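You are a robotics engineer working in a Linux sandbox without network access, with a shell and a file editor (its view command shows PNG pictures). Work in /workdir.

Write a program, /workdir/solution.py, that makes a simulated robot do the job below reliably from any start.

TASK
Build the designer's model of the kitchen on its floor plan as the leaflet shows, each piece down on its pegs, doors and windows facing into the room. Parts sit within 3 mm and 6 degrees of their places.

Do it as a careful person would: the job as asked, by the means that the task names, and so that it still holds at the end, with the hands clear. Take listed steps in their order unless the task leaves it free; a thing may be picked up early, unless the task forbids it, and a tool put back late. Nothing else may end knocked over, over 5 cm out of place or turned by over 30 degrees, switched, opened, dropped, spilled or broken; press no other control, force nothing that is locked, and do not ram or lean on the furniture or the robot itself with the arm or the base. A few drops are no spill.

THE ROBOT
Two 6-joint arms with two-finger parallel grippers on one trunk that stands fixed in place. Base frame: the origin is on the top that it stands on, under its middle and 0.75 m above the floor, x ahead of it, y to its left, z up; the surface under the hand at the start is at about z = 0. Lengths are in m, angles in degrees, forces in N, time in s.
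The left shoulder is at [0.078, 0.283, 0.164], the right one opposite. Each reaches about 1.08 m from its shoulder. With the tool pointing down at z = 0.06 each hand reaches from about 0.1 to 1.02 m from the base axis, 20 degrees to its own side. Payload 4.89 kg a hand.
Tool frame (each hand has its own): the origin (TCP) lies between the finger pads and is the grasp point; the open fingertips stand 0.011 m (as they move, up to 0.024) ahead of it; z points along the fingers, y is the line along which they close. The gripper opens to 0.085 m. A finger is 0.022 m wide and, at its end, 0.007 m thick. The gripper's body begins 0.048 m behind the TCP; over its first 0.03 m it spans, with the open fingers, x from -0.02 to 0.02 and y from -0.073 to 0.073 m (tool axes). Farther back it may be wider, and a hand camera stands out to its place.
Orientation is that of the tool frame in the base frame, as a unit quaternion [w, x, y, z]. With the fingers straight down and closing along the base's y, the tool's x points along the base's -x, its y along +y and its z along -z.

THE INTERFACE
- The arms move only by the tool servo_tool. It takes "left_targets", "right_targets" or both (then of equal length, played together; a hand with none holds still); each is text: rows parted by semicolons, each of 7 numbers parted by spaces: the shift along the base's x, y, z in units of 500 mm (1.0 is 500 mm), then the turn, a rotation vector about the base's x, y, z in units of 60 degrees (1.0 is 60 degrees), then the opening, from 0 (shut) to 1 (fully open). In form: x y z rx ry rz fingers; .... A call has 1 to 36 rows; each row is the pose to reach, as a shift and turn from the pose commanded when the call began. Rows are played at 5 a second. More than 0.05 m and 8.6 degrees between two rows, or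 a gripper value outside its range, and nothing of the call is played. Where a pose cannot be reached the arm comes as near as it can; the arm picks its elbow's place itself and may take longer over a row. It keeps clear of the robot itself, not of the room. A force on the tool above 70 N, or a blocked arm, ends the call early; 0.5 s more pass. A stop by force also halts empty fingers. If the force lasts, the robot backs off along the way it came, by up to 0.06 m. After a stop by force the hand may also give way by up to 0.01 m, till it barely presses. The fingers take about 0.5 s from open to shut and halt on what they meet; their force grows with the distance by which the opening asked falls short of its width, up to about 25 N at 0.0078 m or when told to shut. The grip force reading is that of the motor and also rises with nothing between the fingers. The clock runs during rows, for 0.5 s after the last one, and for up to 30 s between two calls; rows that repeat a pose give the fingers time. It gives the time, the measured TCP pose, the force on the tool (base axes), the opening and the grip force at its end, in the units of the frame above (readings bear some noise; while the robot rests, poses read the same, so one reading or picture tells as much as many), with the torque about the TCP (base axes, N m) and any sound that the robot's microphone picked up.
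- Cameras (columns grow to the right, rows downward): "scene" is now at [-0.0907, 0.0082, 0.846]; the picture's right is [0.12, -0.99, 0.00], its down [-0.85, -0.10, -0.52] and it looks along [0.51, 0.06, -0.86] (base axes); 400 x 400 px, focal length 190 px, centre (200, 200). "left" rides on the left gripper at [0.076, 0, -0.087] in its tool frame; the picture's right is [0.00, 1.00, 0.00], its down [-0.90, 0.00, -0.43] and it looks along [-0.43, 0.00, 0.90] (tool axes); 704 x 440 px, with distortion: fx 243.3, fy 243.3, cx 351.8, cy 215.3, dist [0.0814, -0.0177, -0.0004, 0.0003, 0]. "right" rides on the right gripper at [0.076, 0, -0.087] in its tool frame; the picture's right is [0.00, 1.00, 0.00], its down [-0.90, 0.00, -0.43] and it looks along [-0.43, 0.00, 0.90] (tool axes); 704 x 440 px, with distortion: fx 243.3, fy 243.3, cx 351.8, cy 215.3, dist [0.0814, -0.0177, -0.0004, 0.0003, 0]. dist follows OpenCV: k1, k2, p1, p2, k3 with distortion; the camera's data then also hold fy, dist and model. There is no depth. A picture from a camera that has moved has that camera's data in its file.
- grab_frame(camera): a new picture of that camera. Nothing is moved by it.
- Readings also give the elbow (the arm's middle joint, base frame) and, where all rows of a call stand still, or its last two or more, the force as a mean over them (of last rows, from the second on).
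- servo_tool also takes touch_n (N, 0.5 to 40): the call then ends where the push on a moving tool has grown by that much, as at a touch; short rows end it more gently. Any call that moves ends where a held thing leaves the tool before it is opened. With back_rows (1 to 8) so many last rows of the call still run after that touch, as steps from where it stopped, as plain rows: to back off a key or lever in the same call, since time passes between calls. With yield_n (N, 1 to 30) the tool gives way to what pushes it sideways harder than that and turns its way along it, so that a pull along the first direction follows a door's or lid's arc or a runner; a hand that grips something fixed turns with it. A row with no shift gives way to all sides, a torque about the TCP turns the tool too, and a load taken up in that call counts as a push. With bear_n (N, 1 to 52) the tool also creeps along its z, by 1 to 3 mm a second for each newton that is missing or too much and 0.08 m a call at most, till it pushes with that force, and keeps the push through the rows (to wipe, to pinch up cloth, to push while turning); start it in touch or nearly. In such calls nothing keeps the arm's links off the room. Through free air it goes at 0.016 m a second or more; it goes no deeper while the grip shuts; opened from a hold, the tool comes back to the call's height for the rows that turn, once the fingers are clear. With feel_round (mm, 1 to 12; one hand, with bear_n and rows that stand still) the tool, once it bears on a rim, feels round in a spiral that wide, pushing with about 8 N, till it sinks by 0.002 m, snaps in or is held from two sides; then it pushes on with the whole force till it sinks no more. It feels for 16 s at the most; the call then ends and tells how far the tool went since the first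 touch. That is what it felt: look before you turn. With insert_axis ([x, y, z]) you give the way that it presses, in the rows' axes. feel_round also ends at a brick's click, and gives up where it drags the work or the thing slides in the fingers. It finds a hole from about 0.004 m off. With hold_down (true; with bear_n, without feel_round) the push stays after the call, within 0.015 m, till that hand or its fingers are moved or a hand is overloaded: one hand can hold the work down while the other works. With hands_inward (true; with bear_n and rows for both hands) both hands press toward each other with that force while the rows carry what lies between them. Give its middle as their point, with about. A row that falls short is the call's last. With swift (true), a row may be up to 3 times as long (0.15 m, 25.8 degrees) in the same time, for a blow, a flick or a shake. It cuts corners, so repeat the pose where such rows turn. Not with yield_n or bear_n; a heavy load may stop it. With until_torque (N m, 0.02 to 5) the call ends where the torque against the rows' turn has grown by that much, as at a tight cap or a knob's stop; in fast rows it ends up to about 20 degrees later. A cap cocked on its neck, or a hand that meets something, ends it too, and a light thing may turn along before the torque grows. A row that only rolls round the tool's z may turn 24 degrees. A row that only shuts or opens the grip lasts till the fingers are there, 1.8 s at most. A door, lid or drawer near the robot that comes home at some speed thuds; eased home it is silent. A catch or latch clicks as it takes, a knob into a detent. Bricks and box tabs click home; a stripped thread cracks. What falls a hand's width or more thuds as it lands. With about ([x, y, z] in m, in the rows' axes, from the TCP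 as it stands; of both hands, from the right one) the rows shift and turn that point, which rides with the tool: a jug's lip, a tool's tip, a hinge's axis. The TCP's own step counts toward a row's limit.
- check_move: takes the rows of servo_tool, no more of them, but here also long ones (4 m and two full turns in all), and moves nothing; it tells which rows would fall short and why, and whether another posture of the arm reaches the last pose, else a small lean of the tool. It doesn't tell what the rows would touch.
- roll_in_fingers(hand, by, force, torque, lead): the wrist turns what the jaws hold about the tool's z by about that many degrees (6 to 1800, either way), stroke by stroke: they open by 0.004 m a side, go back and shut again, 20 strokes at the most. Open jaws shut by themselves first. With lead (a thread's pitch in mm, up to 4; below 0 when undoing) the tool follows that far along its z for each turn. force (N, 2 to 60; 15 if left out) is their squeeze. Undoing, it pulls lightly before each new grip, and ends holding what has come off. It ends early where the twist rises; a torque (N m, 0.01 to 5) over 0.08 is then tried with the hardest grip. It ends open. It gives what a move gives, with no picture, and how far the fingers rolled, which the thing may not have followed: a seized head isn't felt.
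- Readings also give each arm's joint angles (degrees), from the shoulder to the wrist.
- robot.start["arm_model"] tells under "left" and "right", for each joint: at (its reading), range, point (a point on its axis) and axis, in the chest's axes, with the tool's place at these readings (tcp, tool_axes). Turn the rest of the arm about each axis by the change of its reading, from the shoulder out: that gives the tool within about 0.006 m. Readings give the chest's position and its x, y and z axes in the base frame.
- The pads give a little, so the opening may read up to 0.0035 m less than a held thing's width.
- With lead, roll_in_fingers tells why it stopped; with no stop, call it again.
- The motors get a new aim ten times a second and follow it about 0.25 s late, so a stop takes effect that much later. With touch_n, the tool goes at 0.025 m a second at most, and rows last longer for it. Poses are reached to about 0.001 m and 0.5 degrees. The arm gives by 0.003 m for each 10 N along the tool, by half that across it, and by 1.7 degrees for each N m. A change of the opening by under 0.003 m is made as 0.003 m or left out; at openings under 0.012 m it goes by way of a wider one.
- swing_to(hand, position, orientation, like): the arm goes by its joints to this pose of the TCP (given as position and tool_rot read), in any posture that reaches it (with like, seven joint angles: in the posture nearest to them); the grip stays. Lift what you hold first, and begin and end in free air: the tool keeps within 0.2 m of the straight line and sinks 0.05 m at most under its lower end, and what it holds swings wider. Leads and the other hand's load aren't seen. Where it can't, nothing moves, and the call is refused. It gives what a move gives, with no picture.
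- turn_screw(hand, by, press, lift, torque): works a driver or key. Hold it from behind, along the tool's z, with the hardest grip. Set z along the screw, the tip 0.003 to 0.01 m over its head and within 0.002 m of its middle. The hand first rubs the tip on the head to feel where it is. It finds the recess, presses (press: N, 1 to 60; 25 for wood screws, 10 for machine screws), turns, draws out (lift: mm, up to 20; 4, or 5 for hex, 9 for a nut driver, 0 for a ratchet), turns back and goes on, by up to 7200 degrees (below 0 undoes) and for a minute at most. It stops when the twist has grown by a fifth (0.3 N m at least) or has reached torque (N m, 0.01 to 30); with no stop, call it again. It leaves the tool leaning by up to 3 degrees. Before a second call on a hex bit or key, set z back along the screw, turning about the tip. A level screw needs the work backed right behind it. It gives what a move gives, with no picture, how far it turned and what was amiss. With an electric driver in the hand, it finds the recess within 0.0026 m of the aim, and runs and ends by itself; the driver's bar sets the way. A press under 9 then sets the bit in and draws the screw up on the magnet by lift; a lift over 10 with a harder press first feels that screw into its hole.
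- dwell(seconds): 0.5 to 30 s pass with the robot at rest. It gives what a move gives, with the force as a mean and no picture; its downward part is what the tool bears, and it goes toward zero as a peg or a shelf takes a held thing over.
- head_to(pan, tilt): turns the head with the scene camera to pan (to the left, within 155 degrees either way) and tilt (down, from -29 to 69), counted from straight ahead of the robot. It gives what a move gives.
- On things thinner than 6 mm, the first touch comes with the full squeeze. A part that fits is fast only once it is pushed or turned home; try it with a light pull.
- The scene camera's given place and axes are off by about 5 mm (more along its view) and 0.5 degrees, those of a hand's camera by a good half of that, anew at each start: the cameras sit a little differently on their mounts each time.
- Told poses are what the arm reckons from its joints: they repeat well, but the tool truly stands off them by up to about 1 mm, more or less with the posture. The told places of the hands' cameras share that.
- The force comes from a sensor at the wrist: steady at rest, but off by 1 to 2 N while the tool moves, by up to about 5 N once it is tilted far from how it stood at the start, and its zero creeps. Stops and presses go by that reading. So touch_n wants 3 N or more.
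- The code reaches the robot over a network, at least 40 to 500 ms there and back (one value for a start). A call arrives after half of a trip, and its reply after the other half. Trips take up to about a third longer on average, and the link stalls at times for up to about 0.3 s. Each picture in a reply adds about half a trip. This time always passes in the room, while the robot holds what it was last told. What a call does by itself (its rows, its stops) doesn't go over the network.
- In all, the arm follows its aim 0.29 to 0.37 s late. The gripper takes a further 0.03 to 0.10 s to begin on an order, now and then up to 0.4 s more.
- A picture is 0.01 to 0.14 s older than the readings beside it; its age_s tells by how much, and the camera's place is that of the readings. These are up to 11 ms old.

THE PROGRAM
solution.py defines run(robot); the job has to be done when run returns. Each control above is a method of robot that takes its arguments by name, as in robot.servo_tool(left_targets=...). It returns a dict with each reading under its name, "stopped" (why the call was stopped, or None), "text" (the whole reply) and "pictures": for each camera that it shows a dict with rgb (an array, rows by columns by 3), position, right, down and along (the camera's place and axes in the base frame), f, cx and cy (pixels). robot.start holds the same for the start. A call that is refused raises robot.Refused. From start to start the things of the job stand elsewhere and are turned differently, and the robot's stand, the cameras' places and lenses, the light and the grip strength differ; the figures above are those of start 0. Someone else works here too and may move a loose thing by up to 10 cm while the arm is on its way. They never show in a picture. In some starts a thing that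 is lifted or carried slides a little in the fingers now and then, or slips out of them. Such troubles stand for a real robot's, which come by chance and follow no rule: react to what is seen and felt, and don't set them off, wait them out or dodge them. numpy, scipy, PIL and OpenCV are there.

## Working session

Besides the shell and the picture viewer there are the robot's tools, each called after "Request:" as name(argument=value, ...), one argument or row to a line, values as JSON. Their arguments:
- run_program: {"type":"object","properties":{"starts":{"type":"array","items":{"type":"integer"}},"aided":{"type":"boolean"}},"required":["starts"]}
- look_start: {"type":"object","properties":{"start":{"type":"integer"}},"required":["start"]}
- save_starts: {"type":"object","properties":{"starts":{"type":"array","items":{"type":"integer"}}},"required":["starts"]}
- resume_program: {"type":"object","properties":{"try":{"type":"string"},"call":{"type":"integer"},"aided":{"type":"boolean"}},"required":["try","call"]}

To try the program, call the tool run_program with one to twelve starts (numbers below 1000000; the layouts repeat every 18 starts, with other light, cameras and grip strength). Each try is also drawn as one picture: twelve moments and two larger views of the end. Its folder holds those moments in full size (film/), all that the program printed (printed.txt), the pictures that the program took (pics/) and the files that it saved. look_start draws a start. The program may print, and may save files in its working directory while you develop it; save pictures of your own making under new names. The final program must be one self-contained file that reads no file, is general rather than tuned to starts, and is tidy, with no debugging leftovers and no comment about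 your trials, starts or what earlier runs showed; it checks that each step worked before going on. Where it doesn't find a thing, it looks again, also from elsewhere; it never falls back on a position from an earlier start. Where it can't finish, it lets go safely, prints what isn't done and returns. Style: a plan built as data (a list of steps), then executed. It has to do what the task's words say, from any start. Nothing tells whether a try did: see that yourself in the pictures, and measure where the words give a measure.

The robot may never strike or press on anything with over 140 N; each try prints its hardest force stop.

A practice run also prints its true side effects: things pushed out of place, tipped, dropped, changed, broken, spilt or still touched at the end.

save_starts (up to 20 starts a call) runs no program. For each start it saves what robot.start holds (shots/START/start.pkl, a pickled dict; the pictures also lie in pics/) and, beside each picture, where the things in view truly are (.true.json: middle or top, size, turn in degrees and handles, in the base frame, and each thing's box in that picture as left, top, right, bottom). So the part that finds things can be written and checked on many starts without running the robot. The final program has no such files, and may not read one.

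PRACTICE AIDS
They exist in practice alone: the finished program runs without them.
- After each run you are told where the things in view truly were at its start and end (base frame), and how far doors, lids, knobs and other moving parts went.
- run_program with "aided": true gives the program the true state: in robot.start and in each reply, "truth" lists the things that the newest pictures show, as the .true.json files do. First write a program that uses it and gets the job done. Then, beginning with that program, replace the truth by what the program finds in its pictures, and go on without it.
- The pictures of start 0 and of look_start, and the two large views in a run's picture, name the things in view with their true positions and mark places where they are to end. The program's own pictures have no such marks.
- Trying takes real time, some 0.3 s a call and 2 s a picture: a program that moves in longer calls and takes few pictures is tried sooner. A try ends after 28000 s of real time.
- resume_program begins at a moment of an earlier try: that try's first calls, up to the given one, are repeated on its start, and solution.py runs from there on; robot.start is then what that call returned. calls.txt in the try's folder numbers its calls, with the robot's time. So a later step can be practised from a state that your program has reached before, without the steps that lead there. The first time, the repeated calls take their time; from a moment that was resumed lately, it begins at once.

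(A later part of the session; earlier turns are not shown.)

```bash
cd /workdir; ls dev | tr '\n' ' '; wc -l dev/m_*.py; cat dev/build.sh; cat dev/x_log.py
```

```text
P0.pkl brief.sh build.sh cal.pkl cand0.pkl cand1.pkl cand10.pkl cand11.pkl cand12.pkl cand13.pkl cand14.pkl cand15.pkl cand16.pkl cand17.pkl cand2.pkl cand3.pkl cand4.pkl cand5.pkl cand6.pkl cand7.pkl cand8.pkl cand9.pkl det0.pkl det1.pkl det10.pkl det11.pkl det12.pkl det13.pkl det14.pkl det15.pkl det16.pkl det17.pkl det2.pkl det3.pkl det4.pkl det5.pkl det6.pkl det7.pkl det8.pkl det9.pkl dry.py dryall.sh dv.py e1.py e2.py e3.py e4.py e5.py e6.py e7.py ed.py ex1.py ex2.py ex3.py found0.pkl found1.pkl found10.pkl found11.pkl found12.pkl found13.pkl found14.pkl found15.pkl found16.pkl found17.pkl found2.pkl found3.pkl found4.pkl found5.pkl found6.pkl found7.pkl found8.pkl found9.pkl m_arm.py m_base.py m_body.py m_detect.py m_face.py m_find.py m_floor.py m_grip.py m_hand.py m_kit.py m_move.py m_plan.py m_site.py m_solid.py m_view.py m_work.py mlib.py mounts.pkl old rp.py show.sh t1.py t10.py t11.py t12.py t13.py t14.py t15.py t16.py t17.py t18.py t2.py t20.py t21.py t22.py t23.py t24.py t25.py t26.py t27.py t28.py t29.py t3.py t30.py t31.py t32.py t33.py t34.py t35.py t36.py t37.py t38.py t39.py t4.py t40.py t41.py t42.py t43.py t44.py t45.py t46.py t47.py t48.py t49.py t5.py t50.py t51.py t52.py t53.py t54.py t55.py t56.py t57.py t58.py t59.py t6.py t60.py t61.py t62.py t63.py t64.py t65.py t66.py t67.py t68.py t69.py t7.py t70.py t71.py t72.py t73.py t74.py t75.py t76.py t77.py t78.py t79.py t8.py t80.py t81.py t82.py t83.py t84.py t9.py util.py x_cal.py x_close.py x_known.py x_log.py x_peg.py x_peg2.py x_post.py x_survey.py    134 dev/m_arm.py
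    67 dev/m_base.py
   110 dev/m_body.py
   157 dev/m_detect.py
   101 dev/m_face.py
   155 dev/m_find.py
    61 dev/m_floor.py
   146 dev/m_grip.py
   259 dev/m_hand.py
   148 dev/m_kit.py
    74 dev/m_move.py
   155 dev/m_plan.py
   211 dev/m_site.py
    93 dev/m_solid.py
   335 dev/m_view.py
   170 dev/m_work.py
  2376 total
#!/bin/bash
# usage: build.sh [extra files]; concatenates the modules into solution.py
cd /workdir/dev
cat $(for m in base solid body view kit floor face detect arm plan grip site move find hand work; do [ -f m_$m.py ] && echo m_$m.py; done) "$@" > ../solution.py
python -c "import ast;ast.parse(open('/workdir/solution.py').read())"


# ---- development log (not part of the final program) ----
import pickle, time, traceback
LOG, STATE = [], dict(pics=0, t=0.0, truth=None, b=None, step=None)
def say(*a): print('%5.0f' % STATE['t'], *a, flush=True)
def r1(v, k=1): return str(np.round(np.asarray(v, float), k).tolist()).replace(' ', '')
def slim(a): return {k: v for k, v in a.reading.items() if k not in ('pictures', 'text', 'truth', 'arm_model')}
def snap(b):
    s = b.site
    return dict(pic=STATE['pics'], t=STATE['t'], floor=s.floor, leaflet=vars(s.leaflet), racks=vars(s.bare_racks), built=[PLAN.index(st) for st in s.built],
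        step=STATE['step'] and PLAN.index(STATE['step']), suspects=[PLAN.index(st) for st in s.suspects], loose=[{**vars(p), 'kind': p.kind.name} for p in s.loose], lost=[{**vars(p), 'kind': p.kind.name} for p in s.lost],
        views=[v.number for v in s.views],
        arms={a.side: dict(reading=slim(a), aim=a.aim, mount=a.mount, opening=a.opening,
            load=a.load and dict(name=a.load.piece.kind.name, hold=a.load.hold, grip=vars(a.load.transfer.grip), goal=a.load.transfer.goal, release=a.load.transfer.release)) for a in b.arms})
class Spy:
    def __init__(s, robot): s._r = robot; s.start = robot.start; s.Refused = robot.Refused
    def __getattr__(s, name):
        f = getattr(s._r, name)
        def g(**k):
            r = f(**k); STATE['t'] = r.get('time', STATE['t'])
            if name == 'grab_frame':
                STATE['pics'] += 1; STATE['truth'] = r.get('truth')
                LOG.append(('pic', k['camera'], r.get('truth'), {a.side: (slim(a), a.mount) for a in STATE['b'].arms}))
            if STATE['t'] > 3800: raise SystemError('too long')
            if r.get('stopped'): say('STOPPED', r['stopped'][:120])
            t = r.get('text', '')
            for w in ('thud', 'click', 'crack', 'sound'):
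                if w in t: say('SOUND', t[max(0, t.index(w) - 40):t.index(w) + 60].replace('\n', ' ')); break
            return r
        return g
def wrap_method(cls, name, before=None, after=None, log=True):
    f = getattr(cls, name)
    def g(self, *a, **k):
        b = STATE['b']
        if log and b and b.site is not None: LOG.append((name, snap(b), [getattr(x, 'side', None) or getattr(getattr(x, 'kind', None), 'name', None) or getattr(x, 'number', None) or (x if isinstance(x, (bool, np.bool_, np.ndarray)) else None) for x in a]))
        if before: before(self, *a, **k)
        r = f(self, *a, **k)
        if after: after(self, r, *a, **k)
        return r
    setattr(cls, name, g)
_fit_pose = fit_pose
FITS = []
def fit_pose(*a, **k):
    r = _fit_pose(*a, **k); FITS.append(r); del FITS[:-60]; return r
_calibrate = calibrate
def calibrate(*a):
    r = _calibrate(*a); say('calibrate %.2f' % r[2], r1(r[1][:3] / MM), r1(r[1][3:], 2)); return r
def fs(f): return '%.2f/%.2f/%d' % (f.share, f.even_share, f.count)
def true_of(kind, near):
    tt = [t for t in STATE['truth'] or [] if t['name'].endswith(kind.name)]
    return min(tt, key=lambda t: np.linalg.norm(t['centre'][:2] - near[:2])) if tt else None
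def terr(kind, frame):
    c = apply(frame, (kind.solid.corners().reshape(-1, 3).max(0) + kind.solid.corners().reshape(-1, 3).min(0)) / 2); t = true_of(kind, c)
    return t and r1((t['centre'] - c) / MM) + ' %.0f' % wrap(t['yaw'] - yaw_of(frame))
def _looked(a, v): v.number = STATE['pics'] - 1
def _pick(b, p, t):
    g = t.grip
    say('PICK', p.kind.name, t.arm.side, r1(p.middle, 2), 'w%.0f o%.0f' % (g.width / MM, t.opening / MM), 'contact', r1(g.contact / MM, 0), 'lean %.0f' % np.linalg.norm(t.arm.yaw_and_lean(t.tool_at(p))[1]), 'merit %.2f' % g.merit(p.kind, (p.pose, t.goal)))
def _approached(b, r, p, t): say('  over %.2f' % p.share, 'true-est', terr(p.kind, p.pose))
def _picked(b, r, p, t):
    a = t.arm; LOG.append(('lifted', snap(b), [a.side]))
def slid_by(a, hold):
    g = a.load.transfer.grip; sl = pose(-g.contact) @ g.tool @ hold @ pose(g.contact)
    return r1(sl[:3, 3] / MM) + r1(rotvec_of(sl))
def off(frame, place):
    d = inv(place) @ frame
    return r1(d[:3, 3] / MM) + r1(rotvec_of(d @ flat_pose(0, 0, 0, -30 * round(yaw_of(d) / 30))))
def _sight(b, *a): FITS.clear()
def _sighted(b, seen, a, w, e=None):
    fit = [f for f in FITS if f.pose is seen][0]
    k = a.load.piece.kind; n = 2 if w else 1
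    sd = max(np.sqrt(np.linalg.eigvalsh((J @ fit.covariance @ J.T)[:2, :2]).max()) for h in k.hole_points for J in [np.c_[np.eye(3), np.radians(np.cross(np.eye(3), h - a.load.transfer.grip.contact)).T]])
    say('  sight' + '+' * bool(e) + '*' * bool(w), ' '.join('%.2f' % f.share for f in FITS[:n]), fs(FITS[n]), *(['SLID', fs(fit)] if fit is not FITS[n] else []), 'at', off(fit.pose, b.site.floor @ STATE['step'].pose),
        'slid', slid_by(a, a.load.hold), 'sd%.1f' % (sd / MM), 'true', terr(k, a.tool @ inv(a.load.transfer.grip.tool)))
def _push(b, a, home): STATE['f'] = a.force; STATE['pushing'] = []
def _played(a, r, *x, **k):
    if STATE.get('pushing') is not None: STATE['pushing'].append(r1(a.force - STATE['f']) + ' %.1f' % ((a.tool[2, 3] - a.aim[2, 3]) / MM))
def _pushed(b, r, a, home): say('  push', r, *STATE['pushing']); STATE['pushing'] = None
def _stands(b, *a): STATE['n'] = STATE['pics']
def _stood(b, r, st, v):
    f = FITS[-1]
    if len(v) < 2 or not r or f.merit < 0.7: say('  stands', st.kind.name, r, fs(f), off(f.pose, b.site.floor @ st.pose), 'looks', STATE['pics'] - STATE['n'], 'true', terr(st.kind, b.site.floor @ st.pose))
def _surveyed(b, r): say('survey', r1(b.site.floor[:2, 3], 3), r1(yaw_of(b.site.floor)), 'missing', [k.name for k in b.site.missing()], [(p.kind.name[:5], int(p.share * 100)) for p in b.site.loose if not p.sure])
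def _detected(s, r, span, lying):
    if lying: say('detect', r1(span, 2), 'missing', [k.name for k in s.missing()], [(p.kind.name[:5], int(p.share * 100), r1(p.middle, 3), r1(p.up, 0)) for p in s.loose[-2:] + s.doubtful[:2]])
def _examine(b, p): STATE['was'] = p.share
def _examined(b, r, p): say('examine', p.kind.name, p.sure, '%.2f -> %.2f' % (STATE['was'], p.share), r1(p.middle, 2), 'true-est', terr(p.kind, p.pose))
def _face(b, p): STATE['n'] = STATE['pics']
def _faced(b, r, p):
    if STATE['pics'] > STATE['n']: say('face', p.kind.name, p.faced, 'looks', STATE['pics'] - STATE['n'])
wrap_method(Arm, 'look', None, _looked, False)
wrap_method(Arm, 'play', None, _played, False)
wrap_method(Site, 'detect', None, _detected)
wrap_method(Site, 'note')
wrap_method(Builder, 'approach', None, _approached)
wrap_method(Builder, 'pick', _pick, _picked)
wrap_method(Builder, 'plan')
wrap_method(Builder, 'sight_load', _sight, _sighted)
wrap_method(Builder, 'push', _push, _pushed)
wrap_method(Builder, 'stands', _stands, _stood)
wrap_method(Builder, 'survey', lambda b: STATE.update(b=b), _surveyed)
wrap_method(Builder, 'examine', _examine, _examined)
wrap_method(Builder, 'face', _face, _faced)
wrap_method(Builder, 'mend')
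wrap_method(Builder, 'set_down', lambda b, a, g: say('  set down', r1(g[:3, 3], 2)))
wrap_method(Builder, 'watch', None, lambda b, r, a, g, e: r or say('  watch', r))
def _fetch(b, st):
    STATE['step'] = st; pickle.dump(LOG, open('log.pkl', 'wb'))
wrap_method(Builder, 'fetch', _fetch, None, False)
wrap_method(Builder, 'put_aside')
wrap_method(Builder, 'check', lambda b, v: (len(b.site.suspects) > len(v) and len(v) < 2) and say('  suspects', [s.kind.name for s in b.site.suspects]), None, False)
_run = run
def run(robot):
    t0 = time.process_time()
    try:
        _run(Spy(robot))
    except Exception:
        print(traceback.format_exc())
    finally:
        pickle.dump(LOG, open('log.pkl', 'wb')); say('end cpu', round(time.process_time() - t0), 'pics', STATE['pics'])
```

```bash
cd /workdir; cat dev/m_base.py dev/m_body.py dev/m_arm.py
```

```text
import collections
import contextlib
import functools
import heapq
import itertools
from dataclasses import dataclass, field, replace

import cv2
import numpy as np
from scipy import ndimage
from scipy.spatial.transform import Rotation

# ----------------------------------------------------------------------------
# Geometry.  A pose is a 4 x 4 matrix; lengths are in m and angles in degrees.
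# ----------------------------------------------------------------------------

MM = 0.001
X, Y, Z = np.eye(3)


def turn(rotvec):
    return Rotation.from_rotvec(np.radians(rotvec)).as_matrix()


def rotvec_of(matrix):
    return np.degrees(Rotation.from_matrix(matrix[:3, :3]).as_rotvec())


def pose(position=(0, 0, 0), axes=np.eye(3)):
    result = np.eye(4)
    result[:3, :3], result[:3, 3] = axes, position
    return result


def flat_pose(x, y, z, yaw):
    return pose((x, y, z), turn(yaw * Z))


def inv(frame):
    return pose(-frame[:3, :3].T @ frame[:3, 3], frame[:3, :3].T)


def apply(frame, points):
    return np.asarray(points) @ frame[:3, :3].T + frame[:3, 3]


def shifted(frame, shift):
    return pose(frame[:3, 3] + shift, frame[:3, :3])


def yaw_of(frame):
    return np.degrees(np.arctan2(frame[1, 0], frame[0, 0]))


def wrap(angle):
    return (angle + 180) % 360 - 180


def unit(vectors):
    return vectors / np.maximum(np.linalg.norm(vectors, axis=-1, keepdims=True), 1e-12)


def spaced(start, end, step):
    """Points from start to end, at most a step apart."""
    way = np.subtract(end, start)
    count = max(int(np.ceil(np.sqrt(way @ way) / step)), 1)
    return start + np.arange(count + 1)[:, None] / count * way


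# ----------------------------------------------------------------------------
# The robot's shape
# ----------------------------------------------------------------------------

DOWN = np.diag([-1.0, 1.0, -1.0])
FULL_OPENING = 0.085
WRIST_BEHIND_TCP, WRIST_ASIDE, WRIST_LINK = 0.242, 0.134, 0.1
UPPER_ARM, FOREARM, SHOULDER_SWEEP = 0.425, 0.392, 0.23
CAMERA_AT = np.array([0.076, 0, -0.087])
HEAD_POST = Boxes.spanning((-160, 35, -45, 45, 0, 60), (-160, -25, -14, 14, 0, 900))


def tool_pose(position, yaw, lean=(0, 0, 0)):
    """The tool pointing down, turned by yaw and then leaned by a rotation vector."""
    return pose(position, turn(lean) @ turn(yaw * Z) @ DOWN)


def fingertip_reach(width):
    """How far the fingertips stand ahead of the TCP at an opening."""
    return np.sqrt(0.0571 ** 2 - (0.0376 - (FULL_OPENING - width) / 2) ** 2) - 0.0323


@functools.lru_cache(maxsize=None)
def hand_boxes(width_mm):
    """The gripper in the tool frame: the two pads first, the camera and its stalk last."""
    half, tip = width_mm / 2, fingertip_reach(width_mm * MM) / MM
    knee = (59, -62 - 0.58 * half)
    bars = [((half + 3.5, tip - 34.5), (half + 3.5, tip - 3.5), 7, 22),
            ((half + 10, tip - 40), (half + 10, tip - 9), 6, 15),
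            ((half + 8, tip - 43), (half + 24.5, tip - 52), 13, 28),
            ((half + 7.5, tip - 44), (12.7, -79), 12, 39),
            ((half + 24.5, tip - 52), knee, 13, 28),
            (knee, (30, -86), 14, 20)]
    boxes = Boxes()
    for start, end, thickness, breadth in bars:
        for side in (1, -1):
            ends = np.array([(0, side * y, z) for y, z in (start, end)]) * MM
            way = unit(ends[1] - ends[0])
            size = breadth * MM, thickness * MM, np.linalg.norm(ends[1] - ends[0]) + thickness * MM
            boxes += Boxes(ends.mean(0), np.column_stack([X, np.cross(way, X), way]), np.divide(size, 2))
    return boxes + Boxes.spanning((-15, 15, -22, 22, -104, -49), (-15, 15, -42, 42, -104, -66),
                                  (-38, 38, -38, 38, -160, -102), (-58, -37, -17, 17, -123, -82),
                                  (37, 66, -4, 4, -126, -104), (62, 97, -12, 12, -118, -81))


def hand_at(tool, width):
    return hand_boxes(round(width / MM)).at(tool)


@dataclass
class Posture:
    """How an arm stands for a tool pose: its plane's heading, its wrist's turn and its links."""
    heading: float
    twist: float
    foot: Balls
    upper: Balls
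    fore: Balls
    wrist: Balls

    @property
    def moving(self):
        return self.upper + self.fore + self.wrist

    @property
    def links(self):
        return self.foot + self.moving


def tubes(*parts):
    """Balls along tubes, each given by its two ends and its radius."""
    chains = [spaced(start, end, 0.5 * radius) for start, end, radius in parts]
    return Balls(np.vstack(chains), np.repeat([part[2] for part in parts], [len(chain) for chain in chains]))


def posture_for(shoulder, tool):
    """The elbow-up posture that reaches a tool pose, or None."""
    inward = -np.sign(shoulder[1])
    along = tool[:3, 2]
    wrist = tool[:3, 3] - WRIST_BEHIND_TCP * along
    offset = wrist - shoulder
    radius = np.hypot(*offset[:2])
    if radius < WRIST_ASIDE + 0.01:
        return None
    heading = np.arctan2(offset[1], offset[0]) - inward * np.arcsin(WRIST_ASIDE / radius)
    ahead = np.array([np.cos(heading), np.sin(heading), 0])
    across = np.cross(Z, ahead)
    aside = inward * across
    hinge = unit(np.cross(along, across))
    twist = np.degrees(np.arctan2(np.cross(hinge, tool[:3, 0]) @ along, -hinge @ tool[:3, 0]))
    fore_end = wrist - WRIST_LINK * hinge - WRIST_ASIDE * aside
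    chord = fore_end - shoulder
    length = np.linalg.norm(chord)
    if not 0.123 < length < UPPER_ARM + FOREARM - 0.01:
        return None
    part = (length ** 2 + UPPER_ARM ** 2 - FOREARM ** 2) / (2 * length)
    elbow = (shoulder + part * unit(chord)
             + np.sqrt(UPPER_ARM ** 2 - part ** 2) * np.cross(unit(chord), across))
    foot = tubes((shoulder * [1, 1, -0.2], shoulder * [1, 1, -0.15], 0.082),
                 (shoulder * [1, 1, 0.2], shoulder + 0.02 * Z, 0.062))
    upper = tubes((shoulder, shoulder + 0.155 * aside, 0.06),
                  (shoulder + 0.138 * aside, elbow + 0.138 * aside, 0.055),
                  (elbow + 0.165 * aside, elbow + 0.01 * aside, 0.062))
    fore_part = elbow + 0.64 * (fore_end - elbow)
    outer = tubes((fore_part, fore_end, 0.043),
                  (fore_end - 0.02 * aside, fore_end + WRIST_ASIDE * aside, 0.043),
                  (wrist - (WRIST_LINK + 0.03) * hinge, wrist, 0.043),
                  (wrist - 0.03 * along, wrist + 0.08 * along, 0.043))
    return Posture(np.degrees(heading), twist, foot, upper, tubes((elbow, fore_part, 0.043)), outer)


# ----------------------------------------------------------------------------
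# An arm: its moves and its camera
# ----------------------------------------------------------------------------

ROW_SHIFT, ROW_TURN, MOST_ROWS, ROWS_A_SECOND = 0.045, 8.0, 36, 5
TOUCH = 5.0
PARKS = ((0.44, 0.42, 0.32), (0.46, 0.3, 0.38), (0.34, 0.64, 0.3), (0.44, 0.2, 0.43))


class Trouble(Exception):
    """A step went wrong in a way that a fresh look may mend."""


class Arm:
    def __init__(self, robot, side):
        self.robot, self.side, self.reading = robot, side, robot.start
        self.shoulder = np.add(robot.start["chest position"], robot.start["arm_model"][side]["point"][0])
        self.inward = -np.sign(self.shoulder[1])
        self.aim, self.opening = self.tool, FULL_OPENING
        self.mount = np.zeros(6)
        self.parks = [tool_pose((x, -self.inward * y, z), 0) for x, y, z in PARKS]
        self.other = self.load = None
        self.barred = []         # the poses that it has failed to get to

    @property
    def tool(self):
        w, x, y, z = self.reading[f"{self.side}_tool_rot"]
        return pose(self.reading[f"{self.side}_position"], Rotation.from_quat([x, y, z, w]).as_matrix())

    @property
    def width(self):
        return self.reading[f"{self.side}_width"]

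    @property
    def force(self):
        return np.array(self.reading[f"{self.side}_contact_force"])

    @property
    def cargo(self):
        """The solid of what the hand holds, in the tool's frame."""
        return self.load.piece.kind.solid.at(self.load.hold) if self.load else Boxes()

    @property
    def dropped(self):
        """Whether the fingers have lost their load."""
        return self.load is not None and self.width < self.load.transfer.grip.width / 2

    def posture(self, tool):
        return posture_for(self.shoulder, tool)

    def body(self, tool=None):
        """The hand and the links at a tool pose, or as they stand now."""
        tool = self.tool if tool is None else tool
        return hand_at(tool, self.width), self.posture(tool).links

    def yaw_and_lean(self, tool):
        """A tool pose as tool_pose takes it, with the yaw counted as the wrist winds."""
        axis = np.cross(-Z, tool[:3, 2])
        lean = unit(axis) * np.degrees(np.arctan2(np.linalg.norm(axis), -tool[2, 2]))
        posture = self.posture(tool)
        about = posture.heading + posture.twist
        return about + wrap(yaw_of(turn(-lean) @ tool[:3, :3] @ DOWN) - about), lean

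    def between(self, start, end, shift, angle, eased=False):
        """The poses from start to end in steps of at most that shift and angle."""
        (yaw, lean), (end_yaw, end_lean) = self.yaw_and_lean(start), self.yaw_and_lean(end)
        way = end[:3, 3] - start[:3, 3]
        swing = abs(end_yaw - yaw) + np.linalg.norm(end_lean - lean)
        count = int(np.ceil(max(np.linalg.norm(way) / shift, swing / angle, 1)))
        paces = np.r_[0.35, 0.7, np.ones(max(count - 2, 0)), 0.7, 0.35] if eased and count > 1 else np.ones(count)
        return [tool_pose(start[:3, 3] + part * way, yaw + part * (end_yaw - yaw), lean + part * (end_lean - lean))
                for part in np.cumsum(paces) / paces.sum()]

    def targets(self, poses):
        rows = [np.r_[(row[:3, 3] - self.aim[:3, 3]) / 0.5, rotvec_of(row @ inv(self.aim)) / 60,
                      self.opening / FULL_OPENING] for row in poses]
        return {f"{self.side}_targets": "; ".join(" ".join(f"{value:.6f}" for value in row) for row in rows)}

    def falls_short(self, end):
        """Whether the robot says that it can't go straight to a pose."""
        poses = self.between(self.aim, end, ROW_SHIFT / 2, ROW_TURN)
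        return "fall short" in self.robot.check_move(**self.targets(poses))["text"]

    def play(self, poses, **options):
        """Play poses as rows; returns why the robot stopped short, or None."""
        while poses:
            turns = [np.linalg.norm(rotvec_of(b @ inv(a))) for a, b in zip([self.aim] + poses, poses)]
            count = min(MOST_ROWS, np.searchsorted(np.cumsum(turns), 170))
            self.reading = self.robot.servo_tool(**self.targets(poses[:count]), **options)
            self.aim, poses = self.tool if self.reading["stopped"] else poses[count - 1], poses[count:]
            if self.dropped:
                raise Trouble(f"the {self.load.piece.kind.name} has left the fingers")
            if self.reading["stopped"]:
                return self.reading["stopped"]
        return None

    def move(self, end, pace=1.0, **options):
        """Go straight to a pose through free air.

        The rows count from the commanded pose, which is never told: aim follows it, and is drawn
        toward the readings so that their steady offset drops out but not their scatter.
        """
        for _ in range(2):
            poses = self.between(self.aim, end, pace * ROW_SHIFT, pace * ROW_TURN, eased=True)
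            stopped = self.play(poses + [end], **options)
            if stopped:
                raise Trouble(f"the {self.side} arm was {stopped}")
            miss = inv(end) @ self.tool
            if np.linalg.norm(miss[:3, 3]) < 2 * MM and np.linalg.norm(rotvec_of(miss)) < 1:
                self.aim = nudged(end, 0.35 * np.r_[miss[:3, 3], rotvec_of(miss)])
                return
            self.aim = self.tool
            if np.linalg.norm(self.force) > 2 * TOUCH:
                break
        raise Trouble(f"the {self.side} arm fell short")

    def creep(self, end, speed):
        """Go straight to a pose at a speed in m/s, and stop at a touch."""
        self.move(end, speed / ROWS_A_SECOND / ROW_SHIFT, touch_n=TOUCH)

    def line_up(self, end, pace):
        """Go over a pose without changing height."""
        self.move(shifted(end, (self.aim[2, 3] - end[2, 3]) * Z), pace)

    def set_opening(self, opening):
        self.opening = np.clip(opening, 0, FULL_OPENING)
        self.play([self.aim] * 2)

    def look(self):
        picture = self.robot.grab_frame(camera=self.side)["pictures"][self.side]
        hand, links = self.body()
        return View(picture, self.mount, [hand[:-2].grown(MM), links, *self.other.body()])
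```

```bash
cd /workdir; cat dev/m_plan.py dev/m_grip.py dev/m_move.py
```

```text
# ----------------------------------------------------------------------------
# Room to move in: clear poses, ways and places to look from
# ----------------------------------------------------------------------------

# The table, and the walls and chairs round it.
BOUNDS = Boxes.spanning((-1000, 1500, -1000, 1000, -100, 0), (-1000, 1500, -1000, -770, 0, 1500),
                        (-1000, 1500, 770, 1000, 0, 1500), (1000, 1500, -1000, 1000, 0, 1500),
                        (-1000, -160, -210, 360, 0, 210))
TRAVEL_GAP, TIGHT_GAP, LINK_GAP, SELF_GAP, SPARE_GAP = np.array([14, 1, 4, 22, 8]) * MM
SAFE_HEIGHT, HIGHEST = 0.21, 0.46
FINGER_SWEEP = Boxes.spanning((-11, 11, -25, 25, -30, 25), (-11, 11, -42, 42, -30, 20))
SIGHTS = unit(np.array([(-0.33, 0, 1), (-0.12, 0.55, 1), (-0.12, -0.55, 1), (0.05, 0, 1)]))


class Room:
    """What one arm has to keep clear of, with a load (in the tool's frame) and at a width, or at any width."""

    def __init__(self, arm, things, other_tool=None, load=Boxes(), width=None):
        self.arm, self.things, self.load = arm, things + BOUNDS, load
        self.hand = FINGER_SWEEP + hand_at(pose(), FULL_OPENING) if width is None else hand_at(pose(), width)
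        self.other_hand, self.other_links = arm.other.body(other_tool)
        self.self_gap = SELF_GAP

    def own_gaps(self, tool, posture):
        """The gaps between the robot's own parts."""
        moving, inner, hand = posture.moving, posture.foot + posture.upper, self.hand.at(tool)
        for first, second in ((inner, posture.wrist), (inner, hand), (moving, self.other_links), (moving, self.other_hand),
                              (self.other_links, hand), (hand + self.load.at(tool), self.other_hand)):
            yield first.gap(second)

    def allow(self, tool, own):
        """Let the links stay as near to things as they are at a pose; with own, also to the robot itself."""
        posture = self.arm.posture(tool)
        gaps = (self.things.distances(posture.moving.middles) - posture.moving.radii).min(1, keepdims=True)
        self.things = self.things.grown(np.minimum(gaps - LINK_GAP - 0.5 * MM, 0))
        if own:
            self.self_gap = min(SELF_GAP, min(self.own_gaps(tool, posture)) - MM)

    def reaches(self, tool, spare=0.0):
        """Whether the arm reaches a pose without its links coming near anything, itself included."""
        posture = self.arm.posture(tool)
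        return (posture is not None and abs(posture.twist) < 170
                and posture.moving.gap(self.things) > LINK_GAP + spare
                and all(gap > self.self_gap + spare for gap in self.own_gaps(tool, posture))
                and (posture.foot + posture.upper + self.other_links).gap(self.load.at(tool)) > TIGHT_GAP)

    def clear(self, tool, gap=TRAVEL_GAP, load_gap=None):
        """Whether the arm reaches a pose and its hand and load leave a gap to everything there."""
        load_gap = gap if load_gap is None else load_gap
        return (self.hand.at(tool).gap(self.things, gap) >= gap
                and self.load.at(tool).gap(self.things, abs(load_gap)) >= load_gap and self.reaches(tool))

    def passable(self, start, end, gap=TRAVEL_GAP, load_gap=None):
        if self.arm.posture(start) is None or self.arm.posture(end) is None:
            return False
        poses = self.arm.between(start, end, 12 * MM, 5)
        if not all(self.clear(poses[k], gap, load_gap) for k in np.argsort(np.arange(len(poses)) % 5, kind="stable")):
            return False
        twists = [self.arm.posture(tool).twist for tool in [start] + poses]
        return np.abs(np.diff(twists)).max() < 30

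    def above(self, tool):
        """The first pose straight above a pose at which the hand and its load are well clear of all things."""
        while tool[2, 3] < HIGHEST and (self.hand + self.load).at(tool).gap(self.things, TRAVEL_GAP) < TRAVEL_GAP:
            tool = shifted(tool, 4 * MM * Z)
        return tool

    def plain_way(self, start, goal, lowest):
        """Straight to a goal, or up, across as low as is clear, and down; or None."""
        if min(start[2, 3], goal[2, 3]) >= lowest - MM and self.clear(start) and self.passable(start, goal):
            return [goal]
        for height in np.arange(max(start[2, 3], goal[2, 3], lowest), HIGHEST, 15 * MM):
            first, last = (shifted(end, (height - end[2, 3]) * Z) for end in (start, goal))
            if self.clear(first) and self.clear(last) and self.passable(first, last):
                upright = all(self.passable(*leg, TIGHT_GAP, -TIGHT_GAP) for leg in ((start, first), (goal, last)))
                return [first, last, goal] if upright else None
        return None

    def escape(self, start):
        """Small steps from a tight corner till the hand gets straight to the open space before the arm; or None."""
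        start = self.above(start)
        if not self.reaches(start):
            return None
        yaw, lean = self.arm.yaw_and_lean(start)
        first, steps = np.r_[start[:3, 3], yaw, lean[:2]], np.array([0.025, 0.025, 0.025, 15, 10, 10])
        hub = np.array([0.36, -0.27 * self.arm.inward, 0.33, np.clip(self.arm.posture(start).twist, -150, 150), 0, 0])
        queue, ways = [(0, (0,) * 6, ())], {(): [start]}
        for _ in range(1200):
            _, node, parent = heapq.heappop(queue)
            at = first + steps * node
            tool = tool_pose(at[:3], at[3], (*at[4:], 0))
            if node not in ways and self.passable(ways[parent][-1], tool):
                ways[node] = ways[parent] + [tool]
                if self.passable(tool, tool_pose(hub[:3], hub[3])):
                    return ways[node] + [tool_pose(hub[:3], hub[3])]
                for move in (*np.eye(6, dtype=int), *-np.eye(6, dtype=int)):
                    left = np.linalg.norm(((at - hub) / steps + move) * [1, 1, 1, 0.4, 0.4, 0.4])
                    heapq.heappush(queue, (left, tuple(node + move), node))
            if not queue:
                break
        return None

    def way(self, start, goal, lowest=0.0):
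        """The corners of a clear way to a goal, or None."""
        if not self.reaches(goal) or any(np.allclose(goal, barred, atol=0.02) for barred in self.arm.barred):
            return None
        corners = self.plain_way(start, goal, lowest)
        if corners is None:
            out, back = self.escape(start), self.escape(goal)
            if not (out and back and self.passable(out[-1], back[-1])):
                return None
            rest, corners = out[1:] + back[::-1], out[:1]
            while rest:
                skip = next((k for k in range(len(rest) - 1, 0, -1) if self.passable(corners[-1], rest[k])), 0)
                corners, rest = corners + [rest[skip]], rest[skip + 1:]
            corners.append(goal)
        return [corner for corner, before in zip(corners, [start] + corners) if not np.allclose(corner, before, atol=0.2 * MM)]

    def vantages(self, points, normals, blockers, distances, earlier, headroom=0.0, squareness=1):
        """Clear tool poses, with the hand above a height, for a picture of points that face along normals.

        The best comes first; slanting looks, the more so with squareness, and places near the eyes of
        earlier pictures count for less.
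        """
        target, start, options = points.mean(0), self.arm.aim, []
        start_yaw, _ = self.arm.yaw_and_lean(start)
        for distance, height, bearing in itertools.product(distances, (35, 48, 62, 78), range(0, 360, 20)):
            eye = target + distance * turn(bearing * Z) @ turn(-height * Y) @ X
            rays = points - eye
            facing = np.maximum(-(unit(rays) * normals).sum(1), 0)
            worth = facing ** squareness / (rays ** 2).sum(1) * ~blockers.hide(eye, points)
            for former in earlier:
                worth *= np.clip(np.linalg.norm(unit(eye - target) - unit(former - target)), 0.05, 1)
            for sight in SIGHTS if worth.any() else ():
                tool = tool_seeing(eye, target, sight)
                if self.arm.posture(tool) is not None:
                    x, y, z = (rays @ tool[:3, :3]).T
                    framed = (np.abs(y) < 1.2 * z) & (-0.75 * z < x) & (x < 0.27 * z)
                    yaw, lean = self.arm.yaw_and_lean(tool)
                    effort = abs(yaw - start_yaw) / 900 + np.linalg.norm(lean) / 200 + np.linalg.norm(tool[:3, 3] - start[:3, 3]) / 2
                    options.append((worth @ framed / (1 + effort), tool))
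        return (tool for merit, tool in sorted(options, key=lambda option: -option[0])
                if merit > 0 and self.hand.at(tool).corners()[..., 2].min() > headroom
                and self.clear(tool, 20 * MM) and self.reaches(tool, SPARE_GAP))


def tool_seeing(eye, target, sight):
    """The least leaning tool pose whose camera, at the eye, has the target along a line of the tool's frame."""
    wanted, level = unit(target - eye), DOWN @ sight
    yaw = np.degrees(np.arctan2(wanted[1], wanted[0]) - np.arctan2(level[1], level[0]))
    level = turn(yaw * Z) @ level
    tool = tool_pose((0, 0, 0), yaw, unit(np.cross(level, wanted)) * np.degrees(np.arccos(min(1, level @ wanted))))
    return shifted(tool, eye - tool[:3, :3] @ CAMERA_AT)


# ----------------------------------------------------------------------------
# Grips
# ----------------------------------------------------------------------------

WIDEST_GRIP = 0.0795
DEPTHS = np.array([0.5, 1.7, 2.8, 4, 5.4, 6.5, 8, 10, 12.5, 15, 18, 21, 25, 30]) * MM
LEANS = (0, 12, -12, 22, -22, 33, -33, 45, -45, 57, -57)
PAD = np.array([(x, 0, -back) for x in range(-10, 11, 2) for back in range(1, 37, 2)]) * MM
# How far the open pads stand off the piece, how far the fingers keep from other things, and the cost of that.
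SPACINGS = ((8 * MM, 6 * MM, 0.0), (5 * MM, 4 * MM, 0.15), (3 * MM, 2.5 * MM, 0.4))
LEAST_GAP, USUAL_SLIDE, MOST_LEAN = 1.5 * MM, 7 * MM, 61


@dataclass(eq=False)
class Grip:
    """A way to hold a piece, in the piece's frame."""
    tool: np.ndarray
    width: float
    contact: np.ndarray      # the middle of the area that the pads touch
    spread: float            # that area's mean radius
    shallow: float           # how much less of a slide it would stand than the deepest grip

    def merit(self, kind, frames):
        """How good the grip is for a piece that is taken and put down in these poses."""
        leans = np.degrees(np.arccos(np.clip([-frame[2, :3] @ self.tool[:3, 2] for frame in frames], -1, 1)))
        lever = max(np.linalg.norm(frame[:2, :3] @ (self.contact - kind.middle)) for frame in frames)
        strain = 8 * kind.half.prod() * lever / self.spread / 0.003
        merit = 1 - self.shallow - strain - min(lever, 0.03) / 0.04 - ((leans / 30) ** 2).sum() / 8
        return merit if leans.max() < MOST_LEAN else -np.inf


@functools.lru_cache(maxsize=None)
def grips_for(kind, up):
    """The grips across a piece that rests with this axis of its own pointing up."""
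    up, grips = np.array(up, float), []
    lows, highs = kind.blocks.middles - kind.blocks.halves, kind.blocks.middles + kind.blocks.halves
    for closing in (*np.eye(3), *-np.eye(3)):
        if closing @ up or 2 * abs(closing @ kind.half) > WIDEST_GRIP:
            continue
        side, axis = np.cross(closing, up), np.abs(closing).argmax()
        reach, height = abs(side @ kind.half), 2 * abs(up @ kind.half)
        offsets = [0] if kind.round and up[2] else np.arange(-(reach // 0.005), reach // 0.005 + 1) * 0.005
        for lean, offset, depth in itertools.product(LEANS, offsets, DEPTHS):
            if depth + 11 * MM * abs(np.sin(np.radians(lean))) > height - LEAST_GAP:
                continue
            along = turn(lean * closing) @ -up
            tips = pose(kind.middle + (height / 2 - depth) * up + offset * side,
                        np.column_stack([np.cross(closing, along), closing, along]))
            points = apply(tips, PAD)
            over = np.delete((points[:, None] > lows) & (points[:, None] < highs), axis, axis=2).all(2)
            if not over.any():
                continue
            low, high = lows[over.any(0), axis].min(), highs[over.any(0), axis].max()
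            touched = points[(over & (lows[:, axis] < low + MM)).any(1) & (over & (highs[:, axis] > high - MM)).any(1)]
            if len(touched) >= 15:
                tips[axis, 3] = (low + high) / 2
                shallow = 2 * (np.exp(-depth / USUAL_SLIDE) - np.exp((LEAST_GAP - height) / USUAL_SLIDE))
                grips.append(Grip(tips @ pose(-fingertip_reach(high - low) * Z), high - low, touched.mean(0),
                                  np.sqrt(touched.var(0).sum()), shallow))
    return grips


def corner_grips(kind):
    """Grips on two opposite edges of a small piece that stands: just good enough to move it to a better place."""
    width, depth, height = kind.size
    blade = Kind(kind.name, (np.hypot(width, depth), 10, height), ())
    diagonals = [flat_pose(0, 0, 0, np.degrees(np.arctan2(side * depth, width))) for side in (1, -1)]
    return [replace(grip, tool=diagonal @ grip.tool, contact=apply(diagonal, grip.contact))
            for diagonal in diagonals for grip in grips_for(blade, tuple(Z)) if grip.width > 11 * MM]


@dataclass(eq=False)
class Transfer:
    """How a piece gets to a goal: the arm, its grip and openings, and where the other arm waits."""
    arm: Arm
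    grip: Grip
    turn: np.ndarray         # which of the piece's equal poses the grip counts from
    goal: np.ndarray
    opening: float
    release: float
    park: np.ndarray

    def tool_at(self, piece):
        return piece.pose @ self.turn @ self.grip.tool


def hand_fits(tool, widths, things):
    """Whether the hand has room at a pose with its fingers at these widths, and on the way straight up."""
    return (all(hand_at(tool, width).gap(things, LEAST_GAP) >= LEAST_GAP for width in widths)
            and all(hand_at(shifted(tool, rise * Z), max(widths)).gap(things, LEAST_GAP) >= LEAST_GAP
                    for rise in np.arange(0.015, 0.15, 0.015)))


def transfers(piece, grips, goals, arms, may_park, things, focus, shunned):
    """The ways to move a piece to one of the goals, which differ only in place and yaw; the best first.

    Of equal ways, that one comes first which ends with the hand's camera nearest to the focus.
    """
    kind, goals, options = piece.kind, np.array(goals), []
    turns = [flat_pose(0, 0, 0, yaw) for yaw in (range(0, 180, 30) if kind.round and piece.up[2] else (0,))]
    around = {margin: things.widened(margin - LEAST_GAP) + BOUNDS for _, margin, _ in SPACINGS}
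    for grip in grips:
        offsets = np.linalg.norm((goals @ grip.tool @ np.r_[CAMERA_AT, 1])[:, :2] - focus[:2], axis=1)
        merit = grip.merit(kind, (piece.pose, goals[0])) - 0.1 * offsets.min()
        for index, arm, (standoff, margin, cost) in itertools.product(range(len(turns)), arms, SPACINGS):
            if merit > -2.5 and grip.width + 2 * standoff <= FULL_OPENING + MM:
                options.append((merit - cost - 0.3 * (arm.shoulder[1] * piece.middle[1] < 0), grip, index, arm,
                                min(grip.width + 2 * standoff, FULL_OPENING), margin, tuple(np.argsort(offsets)[:24])))

    @functools.lru_cache(maxsize=None)
    def roomy_goals(grip, release, choices):
        if hand_at(grip.tool, grip.width)[2:].gap(kind.solid, 2 * MM) < 2 * MM:
            return []
        return [k for k in choices if hand_fits(goals[k] @ grip.tool, (grip.width, release), around[SPACINGS[-1][1]])]

    def works(arm, grip, frame, park):
        tool, laden = frame @ grip.tool, Room(arm, things, park, kind.solid.at(inv(grip.tool)), grip.width)
        return (laden.reaches(tool) and laden.reaches(shifted(tool, 0.035 * Z))
                and Room(arm, things, park).reaches(shifted(tool, 0.055 * Z)))

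    @functools.lru_cache(maxsize=None)
    def parks_at_start(arm, grip, index):
        return [(number, park) for number, park in enumerate(arm.other.parks) if works(arm, grip, piece.pose @ turns[index], park)]

    for _, grip, index, arm, opening, margin, choices in sorted(options, key=lambda option: -option[0]):
        tool, release = piece.pose @ turns[index] @ grip.tool, min(opening, grip.width + 8 * MM)
        if (arm.posture(tool) is None
                or any(arm is former and np.allclose(tool, spoilt, atol=0.02) for former, spoilt in shunned)
                or not (hand_fits(tool, (grip.width, opening), around[margin]) and roomy_goals(grip, release, choices))):
            continue
        for k, (number, park) in itertools.product(roomy_goals(grip, release, choices), parks_at_start(arm, grip, index)):
            if works(arm, grip, goals[k], park) and may_park(arm, number):
                yield Transfer(arm, grip, turns[index], goals[k], opening, release, park)
                break


def tips_toward_upright(piece):
    """The attitudes that one tip of the hand can give a lying piece, those nearest to upright first."""
    def tippable(up, new_up):
        return not up @ new_up and 2 * abs(np.cross(up, new_up) @ piece.kind.half) <= WIDEST_GRIP

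    ups = [up for up in (Z, X, -X, Y, -Y) if tippable(piece.up, up)]
    ups.sort(key=lambda up: (not up[2], not tippable(up, Z), abs(up @ piece.kind.half)))
    return [turn(90 * np.cross(up, Z)) for up in ups]


# ----------------------------------------------------------------------------
# Getting about with two arms
# ----------------------------------------------------------------------------

CARRY_PACE = 0.6


class Mover:
    def __init__(self, robot):
        self.robot, self.site = robot, None
        self.arms = right, left = Arm(robot, "right"), Arm(robot, "left")
        right.other, left.other = left, right

    def room(self, arm, other_tool=None):
        """An arm's room, with the other arm at a pose or as it stands."""
        things = self.site.things() + arm.other.cargo.at(arm.other.tool if other_tool is None else other_tool)
        room = Room(arm, things, other_tool, arm.cargo, arm.width if arm.load else None)
        room.allow(arm.aim, other_tool is None)
        return room

    def way(self, arm, goal):
        """A low way for a load, or one above all pieces for an empty hand; or None."""
        return self.room(arm).way(arm.aim, goal, 0 if arm.load else SAFE_HEIGHT)

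    def go(self, arm, goal):
        if np.allclose(arm.aim[:3, 3], goal[:3, 3], atol=MM) and np.allclose(arm.aim, goal, atol=0.01):
            return
        way = self.way(arm, goal)
        if way is None:
            raise Trouble(f"the {arm.side} arm finds no way")
        try:
            for corner in way:
                arm.move(corner, CARRY_PACE if arm.load else 1)
        except Trouble:
            arm.barred += [] if arm.load else [goal]
            raise

    def rise(self, arm):
        """Go straight up till the hand and its load are clear of all things."""
        end = self.room(arm).above(arm.aim)
        if end[2, 3] > arm.aim[2, 3]:
            arm.move(end, 0.2 if arm.load else 0.4)

    def waiting_pose(self, arm, park):
        """Where an arm can wait while the other one goes to a park: where it is, or at a park of its own; or None."""
        other = arm.other
        if np.allclose(other.aim, park, atol=0.01) or self.way(other, park) is not None:
            return arm.aim
        return next((own for own in arm.parks if not arm.load and self.way(arm, own) is not None
                     and self.room(other, own).way(other.aim, park, SAFE_HEIGHT) is not None), None)

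    def make_way(self, arm, park):
        """Send the other arm to a park; this one draws back first if it is in the way."""
        waiting = self.waiting_pose(arm, park)
        if waiting is None:
            raise Trouble(f"the {arm.other.side} arm can't make way")
        self.go(arm, waiting)
        self.go(arm.other, park)

    def gets_to(self, arm, goal, park):
        """Whether the other arm can go to a park, and this one's empty hand then to a goal."""
        waiting = self.waiting_pose(arm, park)
        return waiting is not None and self.room(arm, park).way(waiting, goal, SAFE_HEIGHT) is not None

    def parks(self, arm):
        """The parks that the other arm can go to."""
        return (park for park in arm.other.parks if self.waiting_pose(arm, park) is not None)

    def send_off(self, arm):
        """Send the other arm to the first park that it can go to."""
        for park in itertools.islice(self.parks(arm), 1):
            self.make_way(arm, park)
```

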